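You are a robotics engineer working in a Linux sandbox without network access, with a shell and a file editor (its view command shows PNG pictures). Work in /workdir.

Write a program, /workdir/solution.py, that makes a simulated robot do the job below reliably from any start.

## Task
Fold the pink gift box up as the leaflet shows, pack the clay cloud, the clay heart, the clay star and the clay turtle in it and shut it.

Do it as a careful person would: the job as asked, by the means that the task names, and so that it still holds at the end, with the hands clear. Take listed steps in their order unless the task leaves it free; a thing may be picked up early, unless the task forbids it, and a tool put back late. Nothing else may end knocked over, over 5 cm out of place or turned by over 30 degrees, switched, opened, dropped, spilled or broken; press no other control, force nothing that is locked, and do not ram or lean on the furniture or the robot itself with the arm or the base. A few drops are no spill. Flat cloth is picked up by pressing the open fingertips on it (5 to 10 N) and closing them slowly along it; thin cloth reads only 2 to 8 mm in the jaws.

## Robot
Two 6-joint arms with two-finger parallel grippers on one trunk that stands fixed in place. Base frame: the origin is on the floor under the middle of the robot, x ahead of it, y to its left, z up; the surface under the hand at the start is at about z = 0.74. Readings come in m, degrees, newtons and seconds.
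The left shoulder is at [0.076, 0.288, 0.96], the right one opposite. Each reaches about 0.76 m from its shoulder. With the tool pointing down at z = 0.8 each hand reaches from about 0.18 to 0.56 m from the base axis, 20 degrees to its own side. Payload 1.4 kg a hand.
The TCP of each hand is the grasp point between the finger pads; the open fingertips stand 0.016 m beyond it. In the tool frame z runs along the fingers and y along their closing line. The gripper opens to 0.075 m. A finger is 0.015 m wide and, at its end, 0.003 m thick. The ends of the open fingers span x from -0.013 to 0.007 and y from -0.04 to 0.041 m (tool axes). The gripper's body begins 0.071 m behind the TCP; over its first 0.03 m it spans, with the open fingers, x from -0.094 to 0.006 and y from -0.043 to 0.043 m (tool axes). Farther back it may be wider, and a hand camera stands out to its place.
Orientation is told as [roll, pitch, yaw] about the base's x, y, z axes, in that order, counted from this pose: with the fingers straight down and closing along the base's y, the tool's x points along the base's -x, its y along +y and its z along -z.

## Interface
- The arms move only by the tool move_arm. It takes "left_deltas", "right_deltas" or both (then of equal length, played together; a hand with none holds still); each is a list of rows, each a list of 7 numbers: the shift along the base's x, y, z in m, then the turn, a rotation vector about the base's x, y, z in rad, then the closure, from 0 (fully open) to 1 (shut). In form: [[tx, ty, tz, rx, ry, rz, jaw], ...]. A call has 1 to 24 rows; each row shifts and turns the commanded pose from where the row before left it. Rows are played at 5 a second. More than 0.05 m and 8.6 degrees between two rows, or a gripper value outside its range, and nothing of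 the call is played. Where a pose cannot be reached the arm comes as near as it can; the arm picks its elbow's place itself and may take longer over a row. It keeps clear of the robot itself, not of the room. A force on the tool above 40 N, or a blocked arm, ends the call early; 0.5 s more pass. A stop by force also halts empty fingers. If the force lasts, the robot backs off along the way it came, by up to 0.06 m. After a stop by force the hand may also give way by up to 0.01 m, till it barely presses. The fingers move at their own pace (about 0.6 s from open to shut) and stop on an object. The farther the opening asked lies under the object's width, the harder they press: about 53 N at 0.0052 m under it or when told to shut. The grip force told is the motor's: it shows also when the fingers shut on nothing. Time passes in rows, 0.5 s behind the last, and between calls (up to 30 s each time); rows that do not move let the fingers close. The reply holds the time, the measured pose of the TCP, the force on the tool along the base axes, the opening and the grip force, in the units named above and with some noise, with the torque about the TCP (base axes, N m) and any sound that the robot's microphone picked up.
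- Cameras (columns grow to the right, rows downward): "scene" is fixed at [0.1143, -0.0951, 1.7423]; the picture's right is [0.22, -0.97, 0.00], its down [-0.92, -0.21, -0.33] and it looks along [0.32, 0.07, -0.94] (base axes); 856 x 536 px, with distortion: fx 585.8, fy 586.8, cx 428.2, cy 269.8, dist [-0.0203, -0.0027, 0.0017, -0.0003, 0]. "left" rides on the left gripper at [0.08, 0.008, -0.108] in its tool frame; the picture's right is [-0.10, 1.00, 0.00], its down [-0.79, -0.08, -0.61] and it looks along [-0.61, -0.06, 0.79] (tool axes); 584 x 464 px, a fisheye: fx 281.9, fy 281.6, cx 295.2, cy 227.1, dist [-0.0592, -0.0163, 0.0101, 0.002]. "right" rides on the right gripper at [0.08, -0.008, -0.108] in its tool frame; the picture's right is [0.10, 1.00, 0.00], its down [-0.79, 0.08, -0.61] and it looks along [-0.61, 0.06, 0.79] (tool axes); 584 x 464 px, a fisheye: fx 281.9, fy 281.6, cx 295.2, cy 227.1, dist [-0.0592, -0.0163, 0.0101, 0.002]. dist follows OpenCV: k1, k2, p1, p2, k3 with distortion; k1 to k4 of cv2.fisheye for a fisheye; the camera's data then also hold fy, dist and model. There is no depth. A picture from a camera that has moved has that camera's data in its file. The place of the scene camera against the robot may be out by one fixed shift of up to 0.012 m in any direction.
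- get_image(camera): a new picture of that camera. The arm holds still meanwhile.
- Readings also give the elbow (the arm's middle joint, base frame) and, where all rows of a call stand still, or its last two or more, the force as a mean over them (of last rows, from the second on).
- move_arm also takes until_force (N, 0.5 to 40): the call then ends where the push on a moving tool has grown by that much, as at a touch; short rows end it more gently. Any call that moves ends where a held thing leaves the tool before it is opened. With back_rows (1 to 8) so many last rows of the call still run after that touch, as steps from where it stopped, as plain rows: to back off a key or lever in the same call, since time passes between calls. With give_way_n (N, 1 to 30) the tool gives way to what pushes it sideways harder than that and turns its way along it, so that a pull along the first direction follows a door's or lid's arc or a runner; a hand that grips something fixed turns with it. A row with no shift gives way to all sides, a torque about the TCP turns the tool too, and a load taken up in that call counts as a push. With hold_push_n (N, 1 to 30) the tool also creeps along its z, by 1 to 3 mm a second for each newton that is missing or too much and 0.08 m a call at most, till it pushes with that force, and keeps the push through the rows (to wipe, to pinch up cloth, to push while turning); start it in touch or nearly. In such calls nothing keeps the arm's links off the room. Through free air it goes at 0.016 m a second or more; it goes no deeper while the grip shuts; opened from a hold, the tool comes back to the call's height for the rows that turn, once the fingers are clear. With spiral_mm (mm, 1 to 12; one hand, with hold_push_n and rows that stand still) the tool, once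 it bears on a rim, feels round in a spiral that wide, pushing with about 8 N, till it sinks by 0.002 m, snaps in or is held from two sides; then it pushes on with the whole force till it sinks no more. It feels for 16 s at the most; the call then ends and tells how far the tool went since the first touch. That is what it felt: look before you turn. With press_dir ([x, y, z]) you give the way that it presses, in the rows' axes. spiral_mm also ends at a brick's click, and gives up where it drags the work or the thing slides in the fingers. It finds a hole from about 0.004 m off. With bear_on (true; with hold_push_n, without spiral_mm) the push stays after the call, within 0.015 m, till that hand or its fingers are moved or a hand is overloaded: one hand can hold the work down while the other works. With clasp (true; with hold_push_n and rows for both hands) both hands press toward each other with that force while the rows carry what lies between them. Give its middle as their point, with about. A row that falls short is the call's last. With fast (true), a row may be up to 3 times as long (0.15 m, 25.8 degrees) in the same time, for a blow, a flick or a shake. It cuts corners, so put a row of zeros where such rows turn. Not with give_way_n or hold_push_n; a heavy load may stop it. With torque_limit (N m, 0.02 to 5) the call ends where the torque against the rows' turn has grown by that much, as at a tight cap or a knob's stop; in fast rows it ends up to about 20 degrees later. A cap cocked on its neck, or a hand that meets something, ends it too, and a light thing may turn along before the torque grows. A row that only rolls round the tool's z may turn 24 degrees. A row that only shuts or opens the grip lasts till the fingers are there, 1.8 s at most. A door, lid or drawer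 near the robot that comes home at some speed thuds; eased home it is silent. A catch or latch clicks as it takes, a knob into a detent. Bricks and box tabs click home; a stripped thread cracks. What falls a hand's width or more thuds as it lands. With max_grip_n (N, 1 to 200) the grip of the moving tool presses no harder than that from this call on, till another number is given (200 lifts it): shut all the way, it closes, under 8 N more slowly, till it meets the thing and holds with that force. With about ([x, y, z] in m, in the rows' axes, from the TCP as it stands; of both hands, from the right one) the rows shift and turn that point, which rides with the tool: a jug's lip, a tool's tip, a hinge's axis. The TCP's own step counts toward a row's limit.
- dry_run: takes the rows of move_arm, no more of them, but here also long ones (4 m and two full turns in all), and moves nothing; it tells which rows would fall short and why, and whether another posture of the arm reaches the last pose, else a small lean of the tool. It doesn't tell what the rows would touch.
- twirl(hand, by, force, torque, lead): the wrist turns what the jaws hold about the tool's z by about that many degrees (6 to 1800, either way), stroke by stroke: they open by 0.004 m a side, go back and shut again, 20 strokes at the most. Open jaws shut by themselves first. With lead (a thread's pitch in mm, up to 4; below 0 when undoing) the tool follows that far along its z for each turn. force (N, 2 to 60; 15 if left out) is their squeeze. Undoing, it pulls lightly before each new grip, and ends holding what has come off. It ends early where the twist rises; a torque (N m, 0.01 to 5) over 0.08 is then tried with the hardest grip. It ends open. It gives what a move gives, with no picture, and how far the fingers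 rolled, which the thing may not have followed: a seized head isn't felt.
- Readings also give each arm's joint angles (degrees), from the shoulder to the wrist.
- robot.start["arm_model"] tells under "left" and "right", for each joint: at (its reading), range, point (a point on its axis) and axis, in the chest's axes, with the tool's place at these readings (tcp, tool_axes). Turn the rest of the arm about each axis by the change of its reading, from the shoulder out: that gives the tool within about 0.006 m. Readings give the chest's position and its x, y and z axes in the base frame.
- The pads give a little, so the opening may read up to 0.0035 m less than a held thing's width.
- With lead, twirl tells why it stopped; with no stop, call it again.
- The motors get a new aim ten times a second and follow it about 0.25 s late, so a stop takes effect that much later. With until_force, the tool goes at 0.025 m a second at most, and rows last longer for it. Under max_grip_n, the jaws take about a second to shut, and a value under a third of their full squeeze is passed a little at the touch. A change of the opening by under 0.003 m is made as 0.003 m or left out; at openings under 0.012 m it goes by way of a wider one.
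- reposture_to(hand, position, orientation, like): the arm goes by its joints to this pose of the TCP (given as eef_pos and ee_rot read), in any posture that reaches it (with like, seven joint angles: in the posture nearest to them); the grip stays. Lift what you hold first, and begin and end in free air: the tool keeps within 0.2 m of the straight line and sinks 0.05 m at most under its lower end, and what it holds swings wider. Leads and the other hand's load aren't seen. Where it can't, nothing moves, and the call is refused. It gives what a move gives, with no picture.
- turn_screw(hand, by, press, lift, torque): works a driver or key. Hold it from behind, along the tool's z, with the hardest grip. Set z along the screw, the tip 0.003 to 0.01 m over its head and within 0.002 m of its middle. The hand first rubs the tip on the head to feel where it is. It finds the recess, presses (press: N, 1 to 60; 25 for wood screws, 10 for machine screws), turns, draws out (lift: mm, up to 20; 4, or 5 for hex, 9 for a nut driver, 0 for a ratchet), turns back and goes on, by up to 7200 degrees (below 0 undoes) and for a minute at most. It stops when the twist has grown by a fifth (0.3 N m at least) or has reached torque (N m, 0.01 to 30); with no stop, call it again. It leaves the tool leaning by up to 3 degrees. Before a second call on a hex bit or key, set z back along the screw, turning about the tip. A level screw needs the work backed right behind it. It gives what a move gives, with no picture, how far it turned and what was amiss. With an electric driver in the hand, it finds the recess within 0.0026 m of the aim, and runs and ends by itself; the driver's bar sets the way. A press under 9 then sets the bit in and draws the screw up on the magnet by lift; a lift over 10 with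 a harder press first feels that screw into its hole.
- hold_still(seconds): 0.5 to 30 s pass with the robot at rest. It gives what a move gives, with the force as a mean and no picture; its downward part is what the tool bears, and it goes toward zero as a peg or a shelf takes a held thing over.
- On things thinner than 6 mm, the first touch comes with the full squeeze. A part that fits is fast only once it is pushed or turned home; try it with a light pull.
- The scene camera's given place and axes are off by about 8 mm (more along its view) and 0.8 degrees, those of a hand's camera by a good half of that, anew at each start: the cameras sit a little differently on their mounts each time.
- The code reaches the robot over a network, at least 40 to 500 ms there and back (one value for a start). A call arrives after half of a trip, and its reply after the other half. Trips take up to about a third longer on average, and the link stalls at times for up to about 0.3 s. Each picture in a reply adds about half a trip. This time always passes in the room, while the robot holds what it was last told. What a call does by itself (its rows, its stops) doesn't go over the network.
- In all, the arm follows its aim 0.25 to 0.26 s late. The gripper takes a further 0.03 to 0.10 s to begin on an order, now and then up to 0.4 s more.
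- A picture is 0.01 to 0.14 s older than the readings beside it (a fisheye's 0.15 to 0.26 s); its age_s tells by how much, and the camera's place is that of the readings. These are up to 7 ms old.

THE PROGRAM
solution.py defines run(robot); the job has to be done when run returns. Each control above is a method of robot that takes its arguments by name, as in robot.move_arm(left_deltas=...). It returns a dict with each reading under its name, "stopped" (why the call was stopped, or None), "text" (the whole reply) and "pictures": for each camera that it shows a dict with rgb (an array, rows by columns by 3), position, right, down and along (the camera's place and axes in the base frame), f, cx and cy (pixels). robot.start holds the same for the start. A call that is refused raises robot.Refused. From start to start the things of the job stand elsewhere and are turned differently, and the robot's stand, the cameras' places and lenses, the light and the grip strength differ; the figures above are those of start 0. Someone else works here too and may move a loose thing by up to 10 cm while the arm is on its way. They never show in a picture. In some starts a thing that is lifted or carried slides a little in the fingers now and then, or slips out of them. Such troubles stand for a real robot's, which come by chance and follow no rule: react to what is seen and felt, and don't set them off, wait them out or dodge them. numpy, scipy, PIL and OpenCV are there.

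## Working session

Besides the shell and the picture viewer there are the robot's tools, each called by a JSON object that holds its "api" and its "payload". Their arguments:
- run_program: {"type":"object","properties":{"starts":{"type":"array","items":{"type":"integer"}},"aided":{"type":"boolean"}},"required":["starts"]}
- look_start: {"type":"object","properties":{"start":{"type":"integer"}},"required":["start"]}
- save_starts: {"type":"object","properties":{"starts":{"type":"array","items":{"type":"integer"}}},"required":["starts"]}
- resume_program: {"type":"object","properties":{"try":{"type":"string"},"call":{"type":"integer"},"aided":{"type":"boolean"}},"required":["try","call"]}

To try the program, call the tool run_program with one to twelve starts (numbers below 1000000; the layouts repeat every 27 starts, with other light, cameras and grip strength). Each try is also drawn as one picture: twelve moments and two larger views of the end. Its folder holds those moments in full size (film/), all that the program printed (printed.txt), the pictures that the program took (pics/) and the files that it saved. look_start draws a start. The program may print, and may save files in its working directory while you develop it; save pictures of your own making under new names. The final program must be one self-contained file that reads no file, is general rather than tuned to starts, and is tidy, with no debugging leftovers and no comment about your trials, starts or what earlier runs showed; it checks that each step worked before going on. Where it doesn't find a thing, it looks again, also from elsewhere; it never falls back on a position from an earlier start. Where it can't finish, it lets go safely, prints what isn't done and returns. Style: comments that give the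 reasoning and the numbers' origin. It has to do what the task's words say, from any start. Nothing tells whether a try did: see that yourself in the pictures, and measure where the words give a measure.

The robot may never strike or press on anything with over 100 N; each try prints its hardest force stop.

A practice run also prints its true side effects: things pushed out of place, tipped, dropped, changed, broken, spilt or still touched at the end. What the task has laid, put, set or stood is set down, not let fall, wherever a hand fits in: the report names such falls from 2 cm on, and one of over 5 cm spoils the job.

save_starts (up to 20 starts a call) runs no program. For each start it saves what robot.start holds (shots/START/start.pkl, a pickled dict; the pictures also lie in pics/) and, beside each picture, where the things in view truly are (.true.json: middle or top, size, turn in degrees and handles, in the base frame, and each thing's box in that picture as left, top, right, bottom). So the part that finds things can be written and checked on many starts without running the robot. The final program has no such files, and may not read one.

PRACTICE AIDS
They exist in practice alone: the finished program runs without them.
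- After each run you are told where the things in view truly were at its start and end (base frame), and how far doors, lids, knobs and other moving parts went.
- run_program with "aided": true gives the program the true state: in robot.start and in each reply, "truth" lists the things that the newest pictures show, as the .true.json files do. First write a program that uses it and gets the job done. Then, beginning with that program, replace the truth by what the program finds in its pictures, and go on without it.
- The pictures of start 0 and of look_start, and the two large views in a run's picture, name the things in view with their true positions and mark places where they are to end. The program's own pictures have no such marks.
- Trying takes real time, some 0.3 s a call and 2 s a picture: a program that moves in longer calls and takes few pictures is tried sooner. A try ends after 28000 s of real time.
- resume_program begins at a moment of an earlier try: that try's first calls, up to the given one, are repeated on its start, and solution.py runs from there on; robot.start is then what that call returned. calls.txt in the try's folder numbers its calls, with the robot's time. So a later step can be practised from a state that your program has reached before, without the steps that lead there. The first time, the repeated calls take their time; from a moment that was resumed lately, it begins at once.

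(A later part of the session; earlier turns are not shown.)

```bash
cd /workdir; cat src/d_sight.py
```

```text
# ---------------------------------------------------------------------------
# Seeing. One Kalman filter holds the card's place and creases together with
# the errors of the arms' readings and of the cameras' places. It is fed with
# the edges of the pink card, which each picture is searched for near where
# the filter expects them.
# ---------------------------------------------------------------------------
PLACE, CREASES = slice(0, 3), slice(3, 17)
TILT = slice(59, 62)  # a hand that holds the light card may lift and tip it a little
# For each hand: lasting errors of the joints, errors of this posture only, and the camera's mount.
ERRORS = {"left": slice(17, 35), "right": slice(35, 53), "scene": slice(53, 59)}
POSTURE = np.radians([0.12, 0.15, 0.15, 0.35, 0.35, 0.35])
HAND_SPREAD = [*np.radians([1, 1.2, 1.2, 3, 3, 3]), *POSTURE, 0.001, 0.001, 0.001, 0.006, 0.006, 0.006]
SPREAD = np.array([0.015, 0.015, 0.07, *[0.004] * 14, *HAND_SPREAD * 2, *[0.008] * 3, *[0.014] * 3, *[1e-4] * 3])
FIGURE_HEIGHT = 0.018


def lineage(name):
    return [name] + lineage(PANELS[name].parent) if name else []


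CARRIED_BY = np.array([[fold in lineage(name) for fold in FOLDS] for name in NAMES])


def sample(image, pixels, outside):
    return cv2.remap(image.astype("float32"), pixels.astype("float32"), None, cv2.INTER_LINEAR, borderValue=outside)


def twists(axes, pivots):
    """For turns about these axes: the turn, and the speed of the point at the origin."""
    return np.hstack([axes, np.cross(pivots, axes)])


class Picture(View):
    """A picture sorted into pink, unknown (the robot is in the way) and the rest."""

    def __init__(self, picture, arm, blockers):
        super().__init__(picture)
        self.arm, self.joints = arm, arm and arm.joints
        self.errors = ERRORS[arm.name if arm else "scene"]
        rgb = cv2.GaussianBlur(self.rgb.astype("float32"), (0, 0), 0.8)
        self.magenta = rgb @ np.float32([1, -2, 1])
        red, green, blue = np.moveaxis(np.log(rgb + 4), -1, 0)
        # A colour cast trades red for blue, so their sum tells the card (0.39) from the table (0) in any light.
        vivid = np.ptp(rgb, axis=-1) > 14
        self.colours = {"heart": vivid & (red - green > 0.95), "star": vivid & (green - blue > 0.65) & (red > green),
                        "turtle": vivid & (green - red > 0.2) & (green - blue > 0.2),
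                        "cloud": vivid & (blue - red > 0.1) & (green - blue < 0.1)}
        self.pink = vivid & (red + blue - 2 * green > 0.22) & (red - green > 0.18) & ~self.colours["heart"]
        bright = rgb.max(-1)
        coloured = self.pink | np.any(list(self.colours.values()), 0)
        self.dark = (bright < 0.36 * np.percentile(bright, 88)) & ~coloured
        arms = np.zeros(bright.shape, "uint8")
        for *place, radius in moved(blockers, inverse(self.frame)):
            if place[2] > 0.03:
                size = (radius + 0.012) * self.focal[0] / (norm(place) if self.fisheye else place[2])
                cv2.circle(arms, tuple(map(int, self.project(np.array(place)))), int(size), 1, -1)
        self.unknown = self.dark | (arms > 0) & ~coloured

    def fingertips(self, expected):
        """The pixels of the two open fingertips: the top of the black that rises from below."""
        found = []
        for centre in expected:
            steps = np.arange(-30, 30, 0.25)
            patch = sample(self.rgb[..., 0], centre + np.stack(np.meshgrid(steps, steps), -1), 0)
            parts = ndimage.label(patch < np.percentile(patch, [2, 70]).mean())[0]
            rows, columns = np.nonzero(parts == np.bincount(parts[-1], parts[-1] > 0).argmax())
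            found.append(centre + [steps[columns[rows < rows.min() + 8]].mean(), steps[rows.min()]])
        return np.array(found)


class Edges:
    """Where a picture should show pink card end: against the room, or at a cut edge, which shows grey."""

    def __init__(self, card, camera, picture):
        eye, frames = camera[:3, 3], card.onto[EDGE_PANEL]
        face = CARD * (apply(card.into, eye)[EDGE_PANEL, 2] > CARD / 2)
        local = EDGE_POINT + np.where(EDGE_CUT, face, CARD / 2)[:, None] * UP
        points = np.einsum("nij,nj->ni", frames[:, :3, :3], local) + frames[:, :3, 3]
        normals = np.einsum("nij,nj->ni", frames[:, :3, :3], EDGE_NORMAL)
        rays, far = unit(points - eye), norm(points - eye)
        tangents = np.cross(frames[:, :3, 2], normals)
        across = unit(np.cross(tangents, rays))
        across *= np.sign(dot(across, normals))[:, None]
        points = points + across * (CARD / 2 * ~EDGE_CUT)[:, None]  # a crease is round

        def pixels(points):
            return picture.project(apply(inverse(camera), points))

        centres = pixels(points)
        outward = unit(pixels(points + 1e-4 * tangents) - centres + 1e-9)[:, ::-1] * [1, -1]
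        scale = dot(pixels(points + 1e-4 * across) - centres, outward) / 1e-4  # pixels for each m
        outward, scale = outward * np.sign(scale)[:, None], np.abs(scale) + 1e-6
        aside = across * (0.003 + 2.5 / scale.clip(100))[:, None]
        inside, outside = card.ranges(eye, points - aside), card.ranges(eye, points + aside)
        grey = CARD * np.maximum(0, -dot(normals, rays)) * EDGE_CUT * scale
        shown = ((card.ranges(eye, points) > 1 - 0.004 / far) & (inside < np.inf) & ((outside == np.inf) | (grey > 1.6))
                 & ((points - eye) @ camera[:3, 2] > 0.25 * far)
                 & (centres > 2).all(1) & (centres < np.array(picture.pink.shape[::-1]) - 3).all(1))
        self.picture, self.panels, self.free = picture, EDGE_PANEL[shown], outside[shown] == np.inf
        self.centres, self.outward, self.scale, self.grey = centres[shown], outward[shown], scale[shown], grey[shown]
        self.levers = np.hstack([np.cross(points, across), across])[shown] * self.scale[:, None]

    def along(self, image, steps, outside=0):
        return sample(image, self.centres[:, None] + steps[..., None] * self.outward[:, None], outside)

    def find(self, widths):
        """For each point, how many pixels farther out the likeliest end of pink lies; nan if there is none."""
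        picture, most = self.picture, int(2.5 * widths.max()) + 2
        steps = np.arange(-most, most + 1.0)
        drop = self.along(picture.magenta, steps - 1) - self.along(picture.magenta, steps + 1)
        share = drop / np.maximum(self.along(picture.magenta, steps - 2.5), 15)
        beyond = steps + self.grey[:, None] + 4
        fits = ((drop >= np.maximum(np.roll(drop, 1, 1), np.roll(drop, -1, 1))) & (share > 0.2)
                & (self.along(picture.pink, steps - 2.5) > 0.6) & (self.along(picture.unknown, beyond, 1) < 0.4)
                & ((self.along(picture.pink, beyond) < 0.4) | ~self.free[:, None]))
        scores = fits * np.minimum(share, 0.45) * np.exp(-0.5 * (steps / widths[:, None]) ** 2)
        rows, best = np.arange(len(scores)), scores[:, 1:-1].argmax(1) + 1
        before, peak, after = (drop[rows, best + k] for k in (-1, 0, 1))
        fine = np.clip(0.5 * (before - after) / (before - 2 * peak + after - 1e-6), -0.5, 0.5)
        return np.where(scores[rows, best] > 0.01, steps[best] + fine, np.nan)

    def verdict(self):
        """How many points the picture bears out, and how many it belies."""
        slack = 2.5 + 0.0015 * self.scale
        steps = np.column_stack([-slack, slack + self.grey + 1])
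        pink = self.along(self.picture.pink, steps) > 0.5
        known = self.along(self.picture.unknown, steps, 1) < 0.5
        met = np.abs(self.find(np.full(len(slack), 2.5))) < slack
        wrong = known[:, 0] & ~pink[:, 0] | self.free & pink[:, 1]
        lineless = ~self.free & pink.all(1) & (self.grey > 2.5)
        return met.sum(), (wrong & ~met).sum() + 0.5 * (lineless & ~met).sum()


class Figure:
    """A clay figure as seen: its middle, the ground that it covers around that, and how unsure its place is."""
    radius = 0.024

    def __init__(self, place, ground, spread):
        self.place, self.ground, self.spread = place, ground, spread

    def awkwardness(self, yaw):
        """For jaws that close across this yaw: it is best to take it where it is narrow and its flanks are parallel."""
        along, across = (self.ground @ about(UP, yaw))[:, :2].T
        widths = [np.ptp(across[np.abs(along - middle) < 0.004]) if (np.abs(along - middle) < 0.004).any() else 0
                  for middle in (-0.005, 0.005)]
        return (max(widths) + abs(widths[0] - widths[1])) / 0.1


Fit = collections.namedtuple("Fit", "score right wrong state covariance")


class Sight(Rig):
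    def __init__(self, robot):
        super().__init__(robot)
        self.state, self.covariance = np.zeros(len(SPREAD)), np.diag(SPREAD ** 2)
        self.card = None
        self.figures = {}
        self.taken = set()  # names of the figures that are in a hand or packed, and not looked for
        self.leaflet = None
        self.holder = None  # how a hand holds the card by a wall, if one does

    @staticmethod
    def card_of(state, flat=False):
        height, *tilt = state[TILT] * (not flat)
        frame = pose(turn([*tilt, 0]) @ about(UP, np.degrees(state[2])), [*state[:2], TABLE + height])
        return Card(frame, dict(zip(FOLDS, np.degrees(state[CREASES]))))

    def camera(self, picture, state=None):
        """The camera's true pose, and how it moves with each of its errors."""
        errors = (self.state if state is None else state)[picture.errors]
        if picture.arm:
            chain = picture.arm.chain
            tool, points, axes = chain.forward(picture.joints + errors[:6] + errors[6:12])
            moves = [twists(axes, np.array([chain.foot, *points, points[3]]))] * 2
            # The fingertips are seen, so the camera's mount can only be turned about them.
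            pivot, mount = tool @ shift(TIP), shift(-TIP) @ picture.arm.mount
        else:
            pivot, mount, moves = picture.frame, np.eye(4), []
        axes = pivot[:3, :3].T
        moves += [np.hstack([0 * axes, axes]), twists(axes, pivot[:3, 3])]
        return pivot @ pose(turn(errors[-3:]), errors[-6:-3]) @ mount, np.vstack(moves)

    def fit(self, picture, mean, covariance):
        """Iterated Kalman update; the search for edges narrows from round to round."""
        state, prior = mean.copy(), np.linalg.inv(covariance)
        for number in range(10):
            card, (camera, moves) = self.card_of(state), self.camera(picture, state)
            edges = Edges(card, camera, picture)
            if len(edges.panels) < 5:
                return Fit(0, 0, 0, mean, covariance)
            hinges = np.array([card.axes(name) for name in FOLDS])
            slopes = np.zeros((len(edges.panels), len(state)))
            shifts, turns = edges.levers[:, 3:], edges.levers @ twists(np.eye(3), card.frame[:3, 3]).T
            slopes[:, PLACE] = np.column_stack([shifts[:, :2], turns[:, 2]])
            slopes[:, TILT] = np.column_stack([shifts[:, 2], turns[:, :2]])
            slopes[:, CREASES] = edges.levers @ twists(-hinges[:, :3, 1], hinges[:, :3, 3]).T * CARRIED_BY[edges.panels]
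            slopes[:, picture.errors] = -edges.levers @ moves.T
            widths = np.clip(np.sqrt(dot(slopes @ covariance, slopes)).clip(max=22) * 1.3 * 0.68 ** number, 1.6, None)
            misses = edges.find(widths)
            found, misses, step = np.isfinite(misses), np.nan_to_num(misses), 0 * state
            # Neighbouring points share their errors, so each counts as three times as unsure as it is.
            noise = 9 * (0.6 ** 2 + (0.0006 * edges.scale) ** 2) + widths ** 2
            for _ in range(4):
                weights = found / noise / (1 + ((misses - slopes @ step) / widths) ** 2) ** 2
                information = prior + slopes.T * weights @ slopes
                step = np.linalg.solve(information, slopes.T @ (weights * misses) + prior @ (mean - state))
            state = state + step
        right, wrong = Edges(self.card_of(state), self.camera(picture, state)[0], picture).verdict()
        return Fit(right - 2 * wrong, right, wrong, state, np.linalg.inv(information))

    def reset(self, index, value, spread, state=None, covariance=None):
        """The filter's state with some of its parts known anew."""
        state = (self.state if state is None else state).copy()
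        covariance = (self.covariance if covariance is None else covariance).copy()
        index = np.arange(len(state))[index]
        covariance[index], covariance[:, index] = 0, 0
        state[index], covariance[index, index] = value, np.square(spread)
        return state, covariance

    def seeds(self, pictures, around, far, turned):
        """The few places within this distance and turn that put most of the card on pink."""
        shape = Card(np.eye(4), self.card.angles if self.card else None)
        points = np.vstack([apply(shape.frames[name], 0.8 * panel.rim[::2] + 0.2 * panel.rim.mean(0))
                            for name, panel in PANELS.items()])
        steps = np.linspace(-far, far, 25)
        places = around + np.array(list(itertools.product(steps, steps, np.arange(-turned, turned + 1, 6))))
        scores = np.zeros(len(places))
        for picture in pictures:
            worth = cv2.GaussianBlur(np.where(picture.pink, 1.0, -1.5 * ~picture.unknown), (0, 0), 4)
            frames = inverse(self.camera(picture)[0]) @ place_at(*places.T)
            for part in np.array_split(np.arange(len(places)), 1 + len(places) // 3000):
                scores[part] += sample(worth, picture.project(apply(frames[part], points)), 0).sum(1)
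        found = []
        for _ in range(3):
            found.append(places[scores.argmax()])
            scores[norm((places - found[-1]) / [0.03, 0.03, 15]) < 1] = -np.inf
        return [place * [1, 1, np.pi / 180] for place in found]

    @staticmethod
    def good(fit):
        return fit.wrong <= 0.16 * fit.right + 2

    def study(self, picture):
        """Fits the card to a picture; tells whether it is there as believed, or can be found nearby."""
        if picture.arm:
            posture = picture.errors.start + np.arange(6, 12)
            self.state, self.covariance = self.reset(posture, 0, POSTURE)
        self.state, self.covariance = self.reset(TILT, 0, [0.005, 0.05, 0.05] if self.holder else 1e-4)
        best = self.fit(picture, self.state, self.covariance)
        for index in np.flatnonzero(np.diag(self.covariance)[CREASES] > np.radians(20) ** 2) + CREASES.start:
            fits = [self.fit(picture, *self.reset([index], angle, 0.2)) for angle in np.radians(np.arange(0, 101, 20))]
            scores = [fit.score for fit in fits]
            if np.ptp(scores) > 12:
                best = fits[np.argmax(scores)]
                self.state, self.covariance = self.reset([index], best.state[index], 0.15)
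        if not self.good(best):
            fits = [self.fit(picture, *self.reset(PLACE, seed, [0.012, 0.012, 0.07]))
                    for seed in self.seeds([picture], flat_place(self.card.frame), 0.12, 30)]
            best = max([fit for fit in fits if fit.right > 45] + [best], key=lambda fit: fit.score)
        if self.good(best):
            self.state, self.covariance = best.state, best.covariance
            self.card = self.card_of(self.state, flat=True)
        for arm in self.arms:
            arm.offsets = self.state[ERRORS[arm.name]][:12].reshape(2, 6).sum(0)
        return self.good(best)

    def believe(self, card, spread=0.003, loose=(), doubt=7):
        """After a deed: the card should now be like this, give or take this far, and some degrees in changed creases."""
        self.state[PLACE] = flat_place(card.frame) * [1, 1, np.pi / 180]
        self.covariance[PLACE, PLACE] += np.diag([1, 1, 60]) * spread ** 2
        for index, name in enumerate(FOLDS, CREASES.start):
            if name in loose or abs(card.angles[name] - self.card.angles[name]) > 0.5:
                self.state, self.covariance = self.reset([index], np.radians(card.angles[name]), np.radians(doubt))
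            elif card.angles[name] > 5:
                self.covariance[index, index] += np.radians(0.7) ** 2
        self.card = self.card_of(self.state, flat=True)

    def picture(self, arm, picture=None):
        name = arm.name if arm else "scene"
        if picture is None:
            if arm:
                self.wait(0.5)  # a hand's picture is a quarter of a second old
            picture = self.robot.get_image(camera=name)["pictures"][name]
        return Picture(picture, arm, np.vstack([other.balls() for other in self.arms if other is not arm]))

    def look(self, arm, strict=True):
        """Looks with a hand's camera, or with the scene's; gives the names of the figures seen."""
        picture = self.picture(arm)
        self.believe(self.card, 0.001)
        found, seen = self.study(picture), self.spot_figures(picture)
        if strict and not found:
            raise Trouble("the card does not look as it should")
        return seen

    def mount_camera(self, arm, pictures):
        """Shifts the camera's mount till the open fingertips are where the pictures show them."""
        tips = TIP + np.array([[0.006, side * (arm.opening / 2 + 0.0015), 0] for side in (1, -1)])
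        expected = pictures[0].project(apply(inverse(arm.mount), tips))
        pixels = np.median([picture.fingertips(expected) for picture in pictures], 0)
        rays = pictures[0].rays(pixels) @ arm.mount[:3, :3].T
        across = np.eye(3) - rays[:, :, None] * rays[:, None]
        place = np.linalg.solve(across.sum(0), np.einsum("kij,kj->i", across, tips))
        if norm(place - arm.mount[:3, 3]) < 0.025:
            arm.mount = pose(arm.mount[:3, :3], place)

    def find_blank(self, pictures):
        """Searches the table for the flat blank, and learns the arms' errors from its known cut."""
        outcomes, seeds = [], []
        for x, y, heading in self.seeds(pictures[:3], np.array([0.4, 0, 0]), 0.24, 177):
            # Turned end for end about a point 0.07 m toward the lid, the blank covers nearly the same ground.
            seeds += [(x, y, heading), (x + 0.14 * np.cos(heading), y + 0.14 * np.sin(heading), heading + np.pi)]
        for seed in seeds:
            state, covariance = np.zeros(len(SPREAD)), np.diag(SPREAD ** 2)
            state[PLACE], fits = seed, []
            for picture in pictures:
                if picture.arm:
                    state, covariance = self.reset(picture.errors.start + np.arange(6, 12), 0, POSTURE, state, covariance)
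                fit = self.fit(picture, state, covariance)
                if self.good(fit):
                    state, covariance = fit.state, fit.covariance
                    fits.append(fit)
            outcomes.append((sum(fit.score for fit in fits), len(fits), state, covariance))
            if len(fits) == len(pictures):
                break
        score, count, state, covariance = max(outcomes, key=lambda outcome: outcome[0])
        if count < 0.7 * len(pictures) or score < 300:
            raise Trouble("the flat blank is not to be seen")
        state[2] = (state[2] + np.pi) % (2 * np.pi) - np.pi
        self.state, self.covariance, self.card = state, covariance, self.card_of(state)
        for arm in self.arms:
            arm.offsets = state[ERRORS[arm.name]][:6].copy()

    def spot_figures(self, picture):
        """Notes the figures that this picture shows better than they were known, or elsewhere; gives their names."""
        camera, seen = self.camera(picture)[0], []

        def on_table(pixels):
            rays = picture.rays(pixels) @ camera[:3, :3].T
            far = (TABLE + FIGURE_HEIGHT / 2 + 0.001 - camera[2, 3]) / np.minimum(rays[:, 2], -1e-3)
            return camera[:3, 3] + far[:, None] * rays, far, rays

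        for name, mask in picture.colours.items():
            parts = ndimage.label(ndimage.binary_closing(mask, iterations=2))[0]
            sizes = np.bincount(parts.ravel())
            for part in np.argsort(-sizes[1:])[:4] + 1 if name not in self.taken else ():
                blob = parts == part
                pixels = np.argwhere(blob)[:, ::-1]
                (place,), (far,), (ray,) = on_table([pixels.mean(0)])
                # From above a figure covers some 10 square cm, from the side 5.
                area = len(pixels) * (far / picture.focal[0]) ** 2
                if len(pixels) < 14 or not 2e-4 < area < 25e-4 or not (0.1 < place[0] < 0.9 and abs(place[1]) < 0.7):
                    continue
                ring = ndimage.binary_dilation(blob, iterations=4) & ~ndimage.binary_dilation(blob)
                hidden = picture.dark[ring].mean() > 0.08 or area < 4.5e-4 or blob[[0, -1]].any() or blob[:, [0, -1]].any()
                spread = 0.001 + 0.012 * far / ray[2] ** 2 + 0.012 * hidden
                known = self.figures.get(name)
                if not known or spread < 1.3 * known.spread or norm(place - known.place) > 2 * (spread + known.spread):
                    self.figures[name] = Figure(place, on_table(pixels)[0] - place, spread)
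                seen.append(name)
                break
        return seen

    def find_leaflet(self, pictures):
        """Triangulates its print. It stands like a tent, 0.4 m wide; it counts as a block on its footprint."""
        sift, features, points = cv2.SIFT_create(contrastThreshold=0.02), [], [np.zeros((0, 3))]
        for picture in pictures:
            mask = ~ndimage.binary_dilation(ndimage.binary_opening(picture.unknown, iterations=3), iterations=5)
            spots, marks = sift.detectAndCompute(cv2.cvtColor(picture.rgb, cv2.COLOR_RGB2GRAY), mask.astype("uint8"))
            if len(spots) > 10:
                camera = self.camera(picture)[0]
                features.append((camera[:3, 3], picture.rays([spot.pt for spot in spots]) @ camera[:3, :3].T, marks))
        for (a, rays, marks), (b, others, more) in itertools.combinations(features, 2):
            # Only rays that lie in one plane with both cameras can meet.
            unlike = cdist(marks, more) + 1e4 * (np.abs(unit(np.cross(b - a, rays)) @ others.T) > 0.02)
            first, second = np.sort(unlike, 1)[:, :2].T
            matched = (first < 0.7 * second) & (first < 230)
            rays, others = rays[matched], others[unlike.argmin(1)[matched]]
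            normals = np.cross(rays, others)
            far = dot(np.cross(b - a, others), normals) / (dot(normals, normals) + 1e-12)
            points.append((a + far[:, None] * rays)[(far > 0.1) & (norm(normals) > 0.15)])
        points = np.vstack(points)
        points = points[((points > [0.36, -0.8, TABLE + 0.02]) & (points < [1.15, 0.8, TABLE + 0.3])).all(1)]
        chance, best = np.random.default_rng(0), np.zeros((0, 3))
        for _ in range(400 * (len(points) > 20)):
            a, b, c = points[chance.choice(len(points), 3, replace=False)]
            normal = unit(np.cross(b - a, c - a) + 1e-12)
            near = points[(np.abs((points - a) @ normal) < 0.012) & (norm(points - a) < 0.45)]
            if abs(normal[2]) < 0.6 and len(near) > len(best):
                best = near
        best = best[(cdist(best, best) < 0.05).sum(1) > 3]
        if len(best) < 20:
            return
        normal = np.linalg.svd(best - best.mean(0), full_matrices=False)[2][2]
        normal *= -np.sign(normal[2])  # the board leans back
        axes = np.array([unit(normal[:2]), unit(normal[1::-1] * [-1, 1])])
        foot = (best.mean(0) @ normal - TABLE * normal[2]) / norm(normal[:2])
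        low, high = (best[:, :2] @ axes[1]).min(), (best[:, :2] @ axes[1]).max()
        rim = max(0.03, 0.38 - (high - low))
        self.leaflet = axes, np.array([[foot - 0.005, low - rim], [foot + 0.17, high + rim]])

    def from_leaflet(self, points):
        if self.leaflet is None:
            return 0.52 - points[..., 0]  # till it is found, keep to the near half of the table
        axes, (low, high) = self.leaflet
        local = points[..., :2] @ axes.T
        return norm(np.maximum(np.maximum(low - local, local - high), 0))
```

```bash
cd /workdir; cat src/e_work.py
```

```text
# ---------------------------------------------------------------------------
# Choosing how and where to do a piece of work, and bringing the card there
# ---------------------------------------------------------------------------
HOVER = 0.045  # a hand comes in from this far behind its grip
SIDES = ("left side", "right side")
AROUND = 0.045  # opening of jaws that go round a panel


def places_around(frame):
    """A grid of places (x, y, heading) where both hands reach the box's floor, and the index of this frame in it."""
    axes = []
    for here, low, high in zip(frame[:2, 3], (0.29, -0.17), (0.55, 0.13)):
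        axes.append(here + 0.02 * np.arange(min(0, np.ceil((low - here) / 0.02)), max(0, (high - here) // 0.02) + 1))
    axes.append(flat_place(frame)[2] + np.arange(-150, 151, 10))
    index = tuple(np.abs(axis - here).argmin() for axis, here in zip(axes, flat_place(frame)))
    return np.stack(np.meshgrid(*axes, indexing="ij"), -1), index


def flood(free, start):
    """How many steps lead from the start to each free node of a grid."""
    steps = np.full(free.shape, np.inf)
    steps[start] = 0
    while True:
        farther = np.where(free, np.minimum(steps, ndimage.minimum_filter(steps, 3, mode="nearest") + 1), steps)
        if (farther == steps).all():
            return steps
        steps = farther


def pinch(name, along, out, slant, flip):
    """A grip on a panel, in the axes of the flat blank, so far along its crease and out from it.

    The hand comes from the panel's free end, slanted toward the crease's y; flip tells on which side its camera is.
    """
    sin, cos = sincos(slant)
    x, z = flip * np.array([-sin, cos, 0]), -np.array([cos, sin, 0])
    return PANELS[name].axes @ pose(np.column_stack([x, np.cross(z, x), z]), [out, along, 0]) @ shift(-TIP)


def upright(tip, yaw, lean=0.0, toward=None):
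    """Fingers down at a point; they lean to the camera's side, or toward a given heading."""
    toward = yaw + 180 if toward is None else toward
    tilt = about(UP, toward) @ about(LEFT, lean) @ about(UP, yaw - toward)
    return pose(tilt @ TOOL_DOWN, tip) @ shift(-TIP)


class Way:
    """One way for one hand to take part in a piece of work: its poses, in the axes of the card's place."""

    def __init__(self, arm, tools, shapes, opening=0.003, touches=(), cost=0.0, **details):
        self.arm, self.shapes, self.touches, self.cost = arm, shapes, touches, cost
        self.tools = np.broadcast_to(tools, (len(shapes), 4, 4))
        self.openings = np.broadcast_to(opening, len(shapes))
        self.wall = None
        self.__dict__.update(details)


Plan = collections.namedtuple("Plan", "score way helper frame node slides")


class Worker(Sight):
    """Margins are shares of what is ample: 1 is all that one could wish, 0 is touch or the end of reach."""

    def __init__(self, robot):
        super().__init__(robot)
        self.locked = False  # whether the inner wall's tabs have clicked into the floor
        self.chance = np.random.default_rng(0)
        self.fickle = 0.0  # how much chance there is in a choice; more after a failure

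    def figure_balls(self, but=None):
        return np.array([(*figure.place, figure.radius) for name, figure in self.figures.items()
                         if name != but and name not in self.taken]).reshape(-1, 4)

    def margin(self, arm, tools):
        """Of reach, and of room toward stand, leaflet and table."""
        margin = np.atleast_1d(arm.spare(tools) / 15)
        good = margin > 0
        places, radii = apply(np.reshape(tools, margin.shape + (4, 4))[good], BULK[:, :3]), BULK[:, 3]
        margin[good] = np.min([margin[good], (from_stand(places) - radii).min(-1) / 0.025,
                               (self.from_leaflet(places) - radii).min(-1) / 0.04,
                               (places[..., 2] - radii - TABLE)[:, :-1].min(-1) / 0.015], 0)
        return np.minimum(margin, 1)

    def card_margin(self, shapes, frames):
        """How clear the card, in these shapes, is of leaflet, figures and stand in each of these places."""
        rims = np.vstack([shape.rims() for shape in shapes])
        outline = rims[cv2.convexHull(rims[:, :2].astype("float32"), returnPoints=False)[:, 0]]
        outline = np.linspace(outline, np.roll(outline, 1, 0), 4, endpoint=False).reshape(-1, 3)
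        points = apply(frames, outline)
        margin = np.minimum(self.from_leaflet(points).min(-1), points[..., 0].min(-1) - 0.1) / 0.02
        if rims[:, 2].max() > 0.12:
            margin = np.minimum(margin, apply(frames, rims[rims[:, 2] > 0.12])[..., 0].min(-1) / 0.02 - STAND[0] / 0.02)
        for *place, radius in self.figure_balls():
            local = apply(inverse(frames), np.array(place))
            margin = np.minimum(margin, (cdist(local[:, :2], rims[:, :2]).min(1) - radius) / 0.02)
        return np.minimum(margin, 1)

    def own_margin(self, way):
        """Of the hand toward the card. Fingertips have to come near it, so they count as thinner."""
        margin = 1
        for tool, shape, opening in zip(way.tools, way.shapes, way.openings):
            hand = hand_balls(opening)
            hand[:, 3] -= np.interp(hand[:, 2], [-0.045, -0.015], [0, 0.009])
            margin = min(margin, shape.clearance(moved(hand, tool), way.touches) / 0.012)
        return margin

    def margins(self, way, frames, own=True):
        margin = np.full(len(frames), self.own_margin(way) if own else 1.0)
        for tool in np.unique(way.tools, axis=0):
            good = margin > 0
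            if good.any():
                margin[good] = np.minimum(margin[good], self.margin(way.arm, frames[good] @ tool))
        return margin

    def joint_margin(self, ways, shapes, frame):
        """Of whole arms toward each other, the card and the figures."""
        margin = 1
        for number, shape in enumerate(shapes):
            # A way with one pose keeps it; one with fewer poses than there are shapes has left by then.
            arms = [way.arm.balls(way.arm.solve(frame @ way.tools[number % len(way.tools)])[0],
                                  hand_balls(way.openings[number % len(way.tools)]))
                    for way in ways if not 1 < len(way.tools) <= number]
            for balls in arms:
                # Fingers are meant to come near the card; their roots may lie against it.
                stout = moved(balls[balls[:, 3] > 0.0095], inverse(frame))
                stout[:, 3] -= 0.009 * (stout[:, 3] < 0.013)
                margin = min(margin, shape.clearance(stout) / 0.012, apart(balls, self.figure_balls()) / 0.01)
            if len(arms) == 2:
                margin = min(margin, (apart(*arms) - 0.01) / 0.04)
        return margin

    def robot_allows(self, ways, frame):
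        """The robot keeps its arms farther apart than their shapes need; ask it."""
        count = min((len(way.tools) for way in ways if len(way.tools) > 1), default=1)
        rows = {}
        for way in ways:
            arm = way.arm
            tools = [arm.command] + [arm.chain.forward(arm.solve(frame @ way.tools[n % len(way.tools)])[0]
                                                       - arm.offsets)[0] for n in [0, *range(count)]]
            rows[arm.name + "_deltas"] = [[*map(float, gap(a, b)), 0.5] for a, b in zip(tools, tools[1:])]
        try:
            text = self.robot.dry_run(**rows)["text"]
        except self.robot.Refused:
            return True
        return "other arm" not in text or "(row 1:" in text

    def slides(self, grips):
        """For each of these grips that can be had now: in how many steps it slides the card to each place."""
        shape, (places, here) = self.shape(), places_around(self.card.frame)
        frames = place_at(*np.moveaxis(places, -1, 0))
        room = self.card_margin([shape], frames.reshape(-1, 4, 4)).reshape(places.shape[:3])
        roomy = room >= min(0.3, room[here] - 0.1)
        found = []
        for way in grips:
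            tools = [way.tools[0], backed(way.tools[0], HOVER)]
            taking = Way(way.arm, tools, [shape] * 2, 0.036, way.touches)
            if way.cost == 0 or min(self.margins(taking, frames[here][None])[0],
                                    self.joint_margin([taking], taking.shapes, frames[here])) > 0.2:
                reach = np.full(room.shape, -np.inf)
                reach[roomy] = self.margin(way.arm, frames[roomy] @ way.tools[0])
                found.append((way, flood(reach >= min(0.3, reach[here] - 0.1), here), reach))
        return found

    def choose(self, ways, helps=(), slides=()):
        """The best of these ways, the best help by the other hand, and the best place that the card can be slid to."""
        places, here = places_around(self.card.frame)
        steps = np.min([flood(np.zeros(places.shape[:3], bool), here)] + [slide[1] for slide in slides], 0)
        nodes = np.argwhere(steps < np.inf)
        frames = place_at(*places[tuple(nodes.T)].T)
        room = self.card_margin([s for way in ways[:1] + ways[-1:] for s in way.shapes], frames) if slides else np.ones(1)
        nodes, frames, room = nodes[room > 0], frames[room > 0], room[room > 0]
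        # Sliding the card far costs time and is a risk; so is a new grip.
        away = norm(nodes - here)
        toll = 0.018 * away + 0.04 * (away > 0) + self.fickle * self.chance.random(len(nodes))

        def rated(candidates):
            found = [(way, np.minimum(room, self.margins(way, frames))) for way in candidates]
            return [(way, margin, way.cost + self.fickle * self.chance.random())
                    for way, margin in found if margin.max(initial=0) > 0]

        options = []
        helpers = rated(helps) if helps else [(None, room, 0)]
        for (way, first, cost), (helper, second, more) in itertools.product(rated(ways), helpers):
            if helper is None or helper.arm is not way.arm:
                margin = np.minimum(first, second)
                best = np.argmax(np.where(margin > 0, margin - toll, -9))
                if margin[best] > 0:
                    options.append((margin[best], toll[best] + cost + more, way, helper, best))
        checked = []
        for margin, cost, way, helper, best in sorted(options, key=lambda option: option[1] - option[0])[:1200]:
            if sum(plan.score >= margin - cost for plan in checked) >= 6:
                break
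            margin = min(margin, self.joint_margin([way, helper] if helper else [way], way.shapes, frames[best]))
            if margin > 0:
                checked.append(Plan(margin - cost, way, helper, frames[best], tuple(nodes[best]), slides))
        for plan in sorted(checked, key=lambda plan: -plan.score)[:12]:
            if plan.helper is None or self.robot_allows([plan.way, plan.helper], plan.frame):
                return plan
        raise Trouble("no way to reach it")

    def shape(self):
        """The card as it is, in the axes of its place."""
        return Card(np.eye(4), self.card.angles)

    def wall_grips(self, walls, shapes=None, arms=None):
        """Ways to hold the card by a standing wall; the present one is the cheapest."""
        shapes = shapes or [self.shape()]
        grips = []
        for arm, wall, along, slant, flip in itertools.product(
                arms or self.arms, walls, (-0.025, 0.025), (-42, -28, -12, 12, 28, 42), (1, -1)):
            if flip * slant > -20:
                grips.append((arm, wall, pinch(wall, along, 0.026, slant, flip), 0.15))
        if self.holder and self.holder.wall in walls and self.holder.arm in (arms or self.arms):
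            grips.append((self.holder.arm, self.holder.wall, self.holder.grip, 0))
        return [Way(arm, [shape.frames[wall] @ grip for shape in shapes], shapes, 0.009 if wall == "front" else 0.003,
                    [wall] + ["rim", "inner", "left front ear", "right front ear"] * (wall == "front"),
                    cost, wall=wall, grip=grip) for arm, wall, grip, cost in grips]

    def any_slides(self):
        walls = ["front"] * self.locked + [name for name in SIDES if self.card.angles[name] > 45]
        return self.slides(self.wall_grips(walls))

    def travel(self, arm, tool, opening=None, load=()):
        """Through free air, by the joints, to a pose in the base frame; load is what the hand holds, as balls."""
        end, spare = arm.solve(tool)
        if spare < 0:
            raise Trouble(f"the {arm.name} hand cannot reach that far")
        if opening is not None:
            arm.wanted_opening = opening
        hand = np.vstack([hand_balls(arm.wanted_opening), *load])
        other, figures = self.other(arm).balls(), self.figure_balls()

        def clearance(joints):
            balls = arm.balls(joints, hand)
            places, radii = balls[:, :3], balls[:, 3]
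            low = places[:, 2] - radii < 1.0  # the upper arm rises from the stand, and stays over the leaflet
            fixed = np.minimum(from_stand(places), self.from_leaflet(places) - 0.01) - radii
            return min((places[:, 2] - radii).min() - TABLE, fixed[low].min(initial=1), apart(balls, figures),
                       apart(balls, other) - 0.03, self.card.clearance(balls) if self.card else 1)

        if clearance(end) < -0.025:
            raise Trouble(f"there is no room for the {arm.name} hand")
        path = [arm.goal + arm.offsets]
        for joints in route(arm, end, clearance)[1:]:
            count = 1 + int(np.abs((joints - path[-1]) / [0.08, 0.08, 0.09, 0.11, 0.11, 0.13]).max())
            path += list(np.linspace(path[-1], joints, count + 1)[1:])
        self.move({arm: [Aim(tool) for tool in arm.chain.forward(np.array(path[1:]))[0]]}, step=0.045, rest=1)

    def park(self, *arms):
        """Out of the card's and the other hand's way."""
        for arm in arms:
            tool = upright([0.25, 0.36 * arm.side, 0.95], 30 * arm.side, 5)
            if norm(arm.aim.tool[:3, 3] - tool[:3, 3]) > 0.03:
                self.travel(arm, tool)

    def on_card(self, aim):
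        return (aim if isinstance(aim, Aim) else Aim(aim)).within(self.card.frame)

    def hover(self, arm, tool, opening):
        """Goes to a pose in the card's axes and looks; follows the card if it proves to be elsewhere."""
        for _ in range(3):
            self.travel(arm, self.card.frame @ tool, opening)
            self.look(arm)
            if norm(gap(arm.tool, self.card.frame @ tool)[:3]) < 0.02:
                return
        raise Trouble("the card is not where it was seen")

    def clamp(self, arm, aim=None):
        """Shuts the jaws on card. Empty they read 0, on one ply 2.3 mm."""
        arm.wanted_opening = 0
        self.move({arm: aim or arm.aim}, step=0.004, rest=4, max_grip_n=50)
        self.check_grip(arm)

    @staticmethod
    def check_grip(arm):
        if not 0.001 < arm.opening < 0.013:
            raise Trouble(f"the {arm.name} hand has no hold of the card")

    def open_and_leave(self, arm):
        self.move({arm: Aim(arm.aim.tool, opening=arm.wanted_opening)})
        self.jaws(arm, 0.03)
        tools = [backed(arm.aim.tool, distance) for distance in (0.015, 0.03, HOVER)]
        self.move({arm: [Aim(tool) for tool in tools if arm.spare(tool) > 0] or arm.aim}, step=0.015)

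    def let_go(self):
        if self.holder:
            arm, self.holder = self.holder.arm, None
            self.open_and_leave(arm)
            self.believe(self.card)

    def take(self, way):
        if not (self.holder and self.holder.arm is way.arm and np.array_equal(self.holder.grip, way.grip)):
            self.let_go()
            self.park(self.other(way.arm))
            self.hover(way.arm, backed(self.shape().frames[way.wall] @ way.grip, HOVER), 0.036)
            self.move({way.arm: Aim(self.card.frames[way.wall] @ way.grip)})
            self.settle(way.arm, 0.003)
            self.clamp(way.arm)
            self.holder = way

    def bring(self, plan):
        """Slides the card to the plan's place by a wall, if it is not there; then the helper takes its wall."""
        places, here = places_around(self.card.frame)
        if plan.node != here:
            def toll(slide):
                way, steps, reach = slide
                keeps = plan.helper and plan.helper.wall == way.wall and plan.helper.arm is way.arm \
                    and np.array_equal(plan.helper.grip, way.grip)
                return 0.02 * steps[plan.node] + way.cost - 0.15 * bool(keeps) - 0.5 * min(reach[here], reach[plan.node])

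            way, steps, _ = min((slide for slide in plan.slides if slide[1][plan.node] < np.inf), key=toll)
            path = [plan.node]
            while steps[path[0]] > 0:
                # Back through the flood, as near to the straight line as it allows.
                count, node = steps[path[0]], np.array(path[0])
                before = [other for other in np.argwhere(steps == count - 1) if np.abs(other - node).max() == 1]
                path.insert(0, tuple(min(before, key=lambda other: norm(
                    other - here - (plan.node - np.array(here)) * (count - 1) / steps[plan.node]))))
            self.take(way)
            self.park(self.other(way.arm))
            held = inverse(self.card.frame) @ way.arm.aim.tool
            self.move({way.arm: [Aim(place_at(*places[node]) @ held) for node in path[1:]]}, step=0.02, rest=1)
            self.believe(self.card.at(plan.frame), 0.008)
            self.check_grip(way.arm)
        if plan.helper and plan.helper.wall:
            self.take(plan.helper)

    def presses(self, spots, shapes):
        """Ways to hold the floor down with shut fingertips."""
        flat = [name for name in NAMES if all(abs(shape.frames[name][2, 2]) > 0.99 for shape in shapes)]
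        leans = [(0, 0)] + list(itertools.product((18, 34), range(0, 360, 45)))
        return [Way(arm, upright([*spot, 0.005], yaw, lean, toward), shapes, 0, flat, lean / 300)
                for arm, spot, yaw, (lean, toward) in itertools.product(self.arms, spots, range(0, 360, 45), leans)]

    def press(self, way, newtons):
        self.hover(way.arm, backed(way.tools[0], 0.025), 0)
        self.move({way.arm: [self.on_card(way.tools[0]), self.on_card(Aim(way.tools[0], -newtons * UP))]}, step=0.007)

    def lift_off(self, arm):
        self.move({arm: [Aim(arm.aim.tool), Aim(backed(arm.aim.tool, 0.025))]})
```

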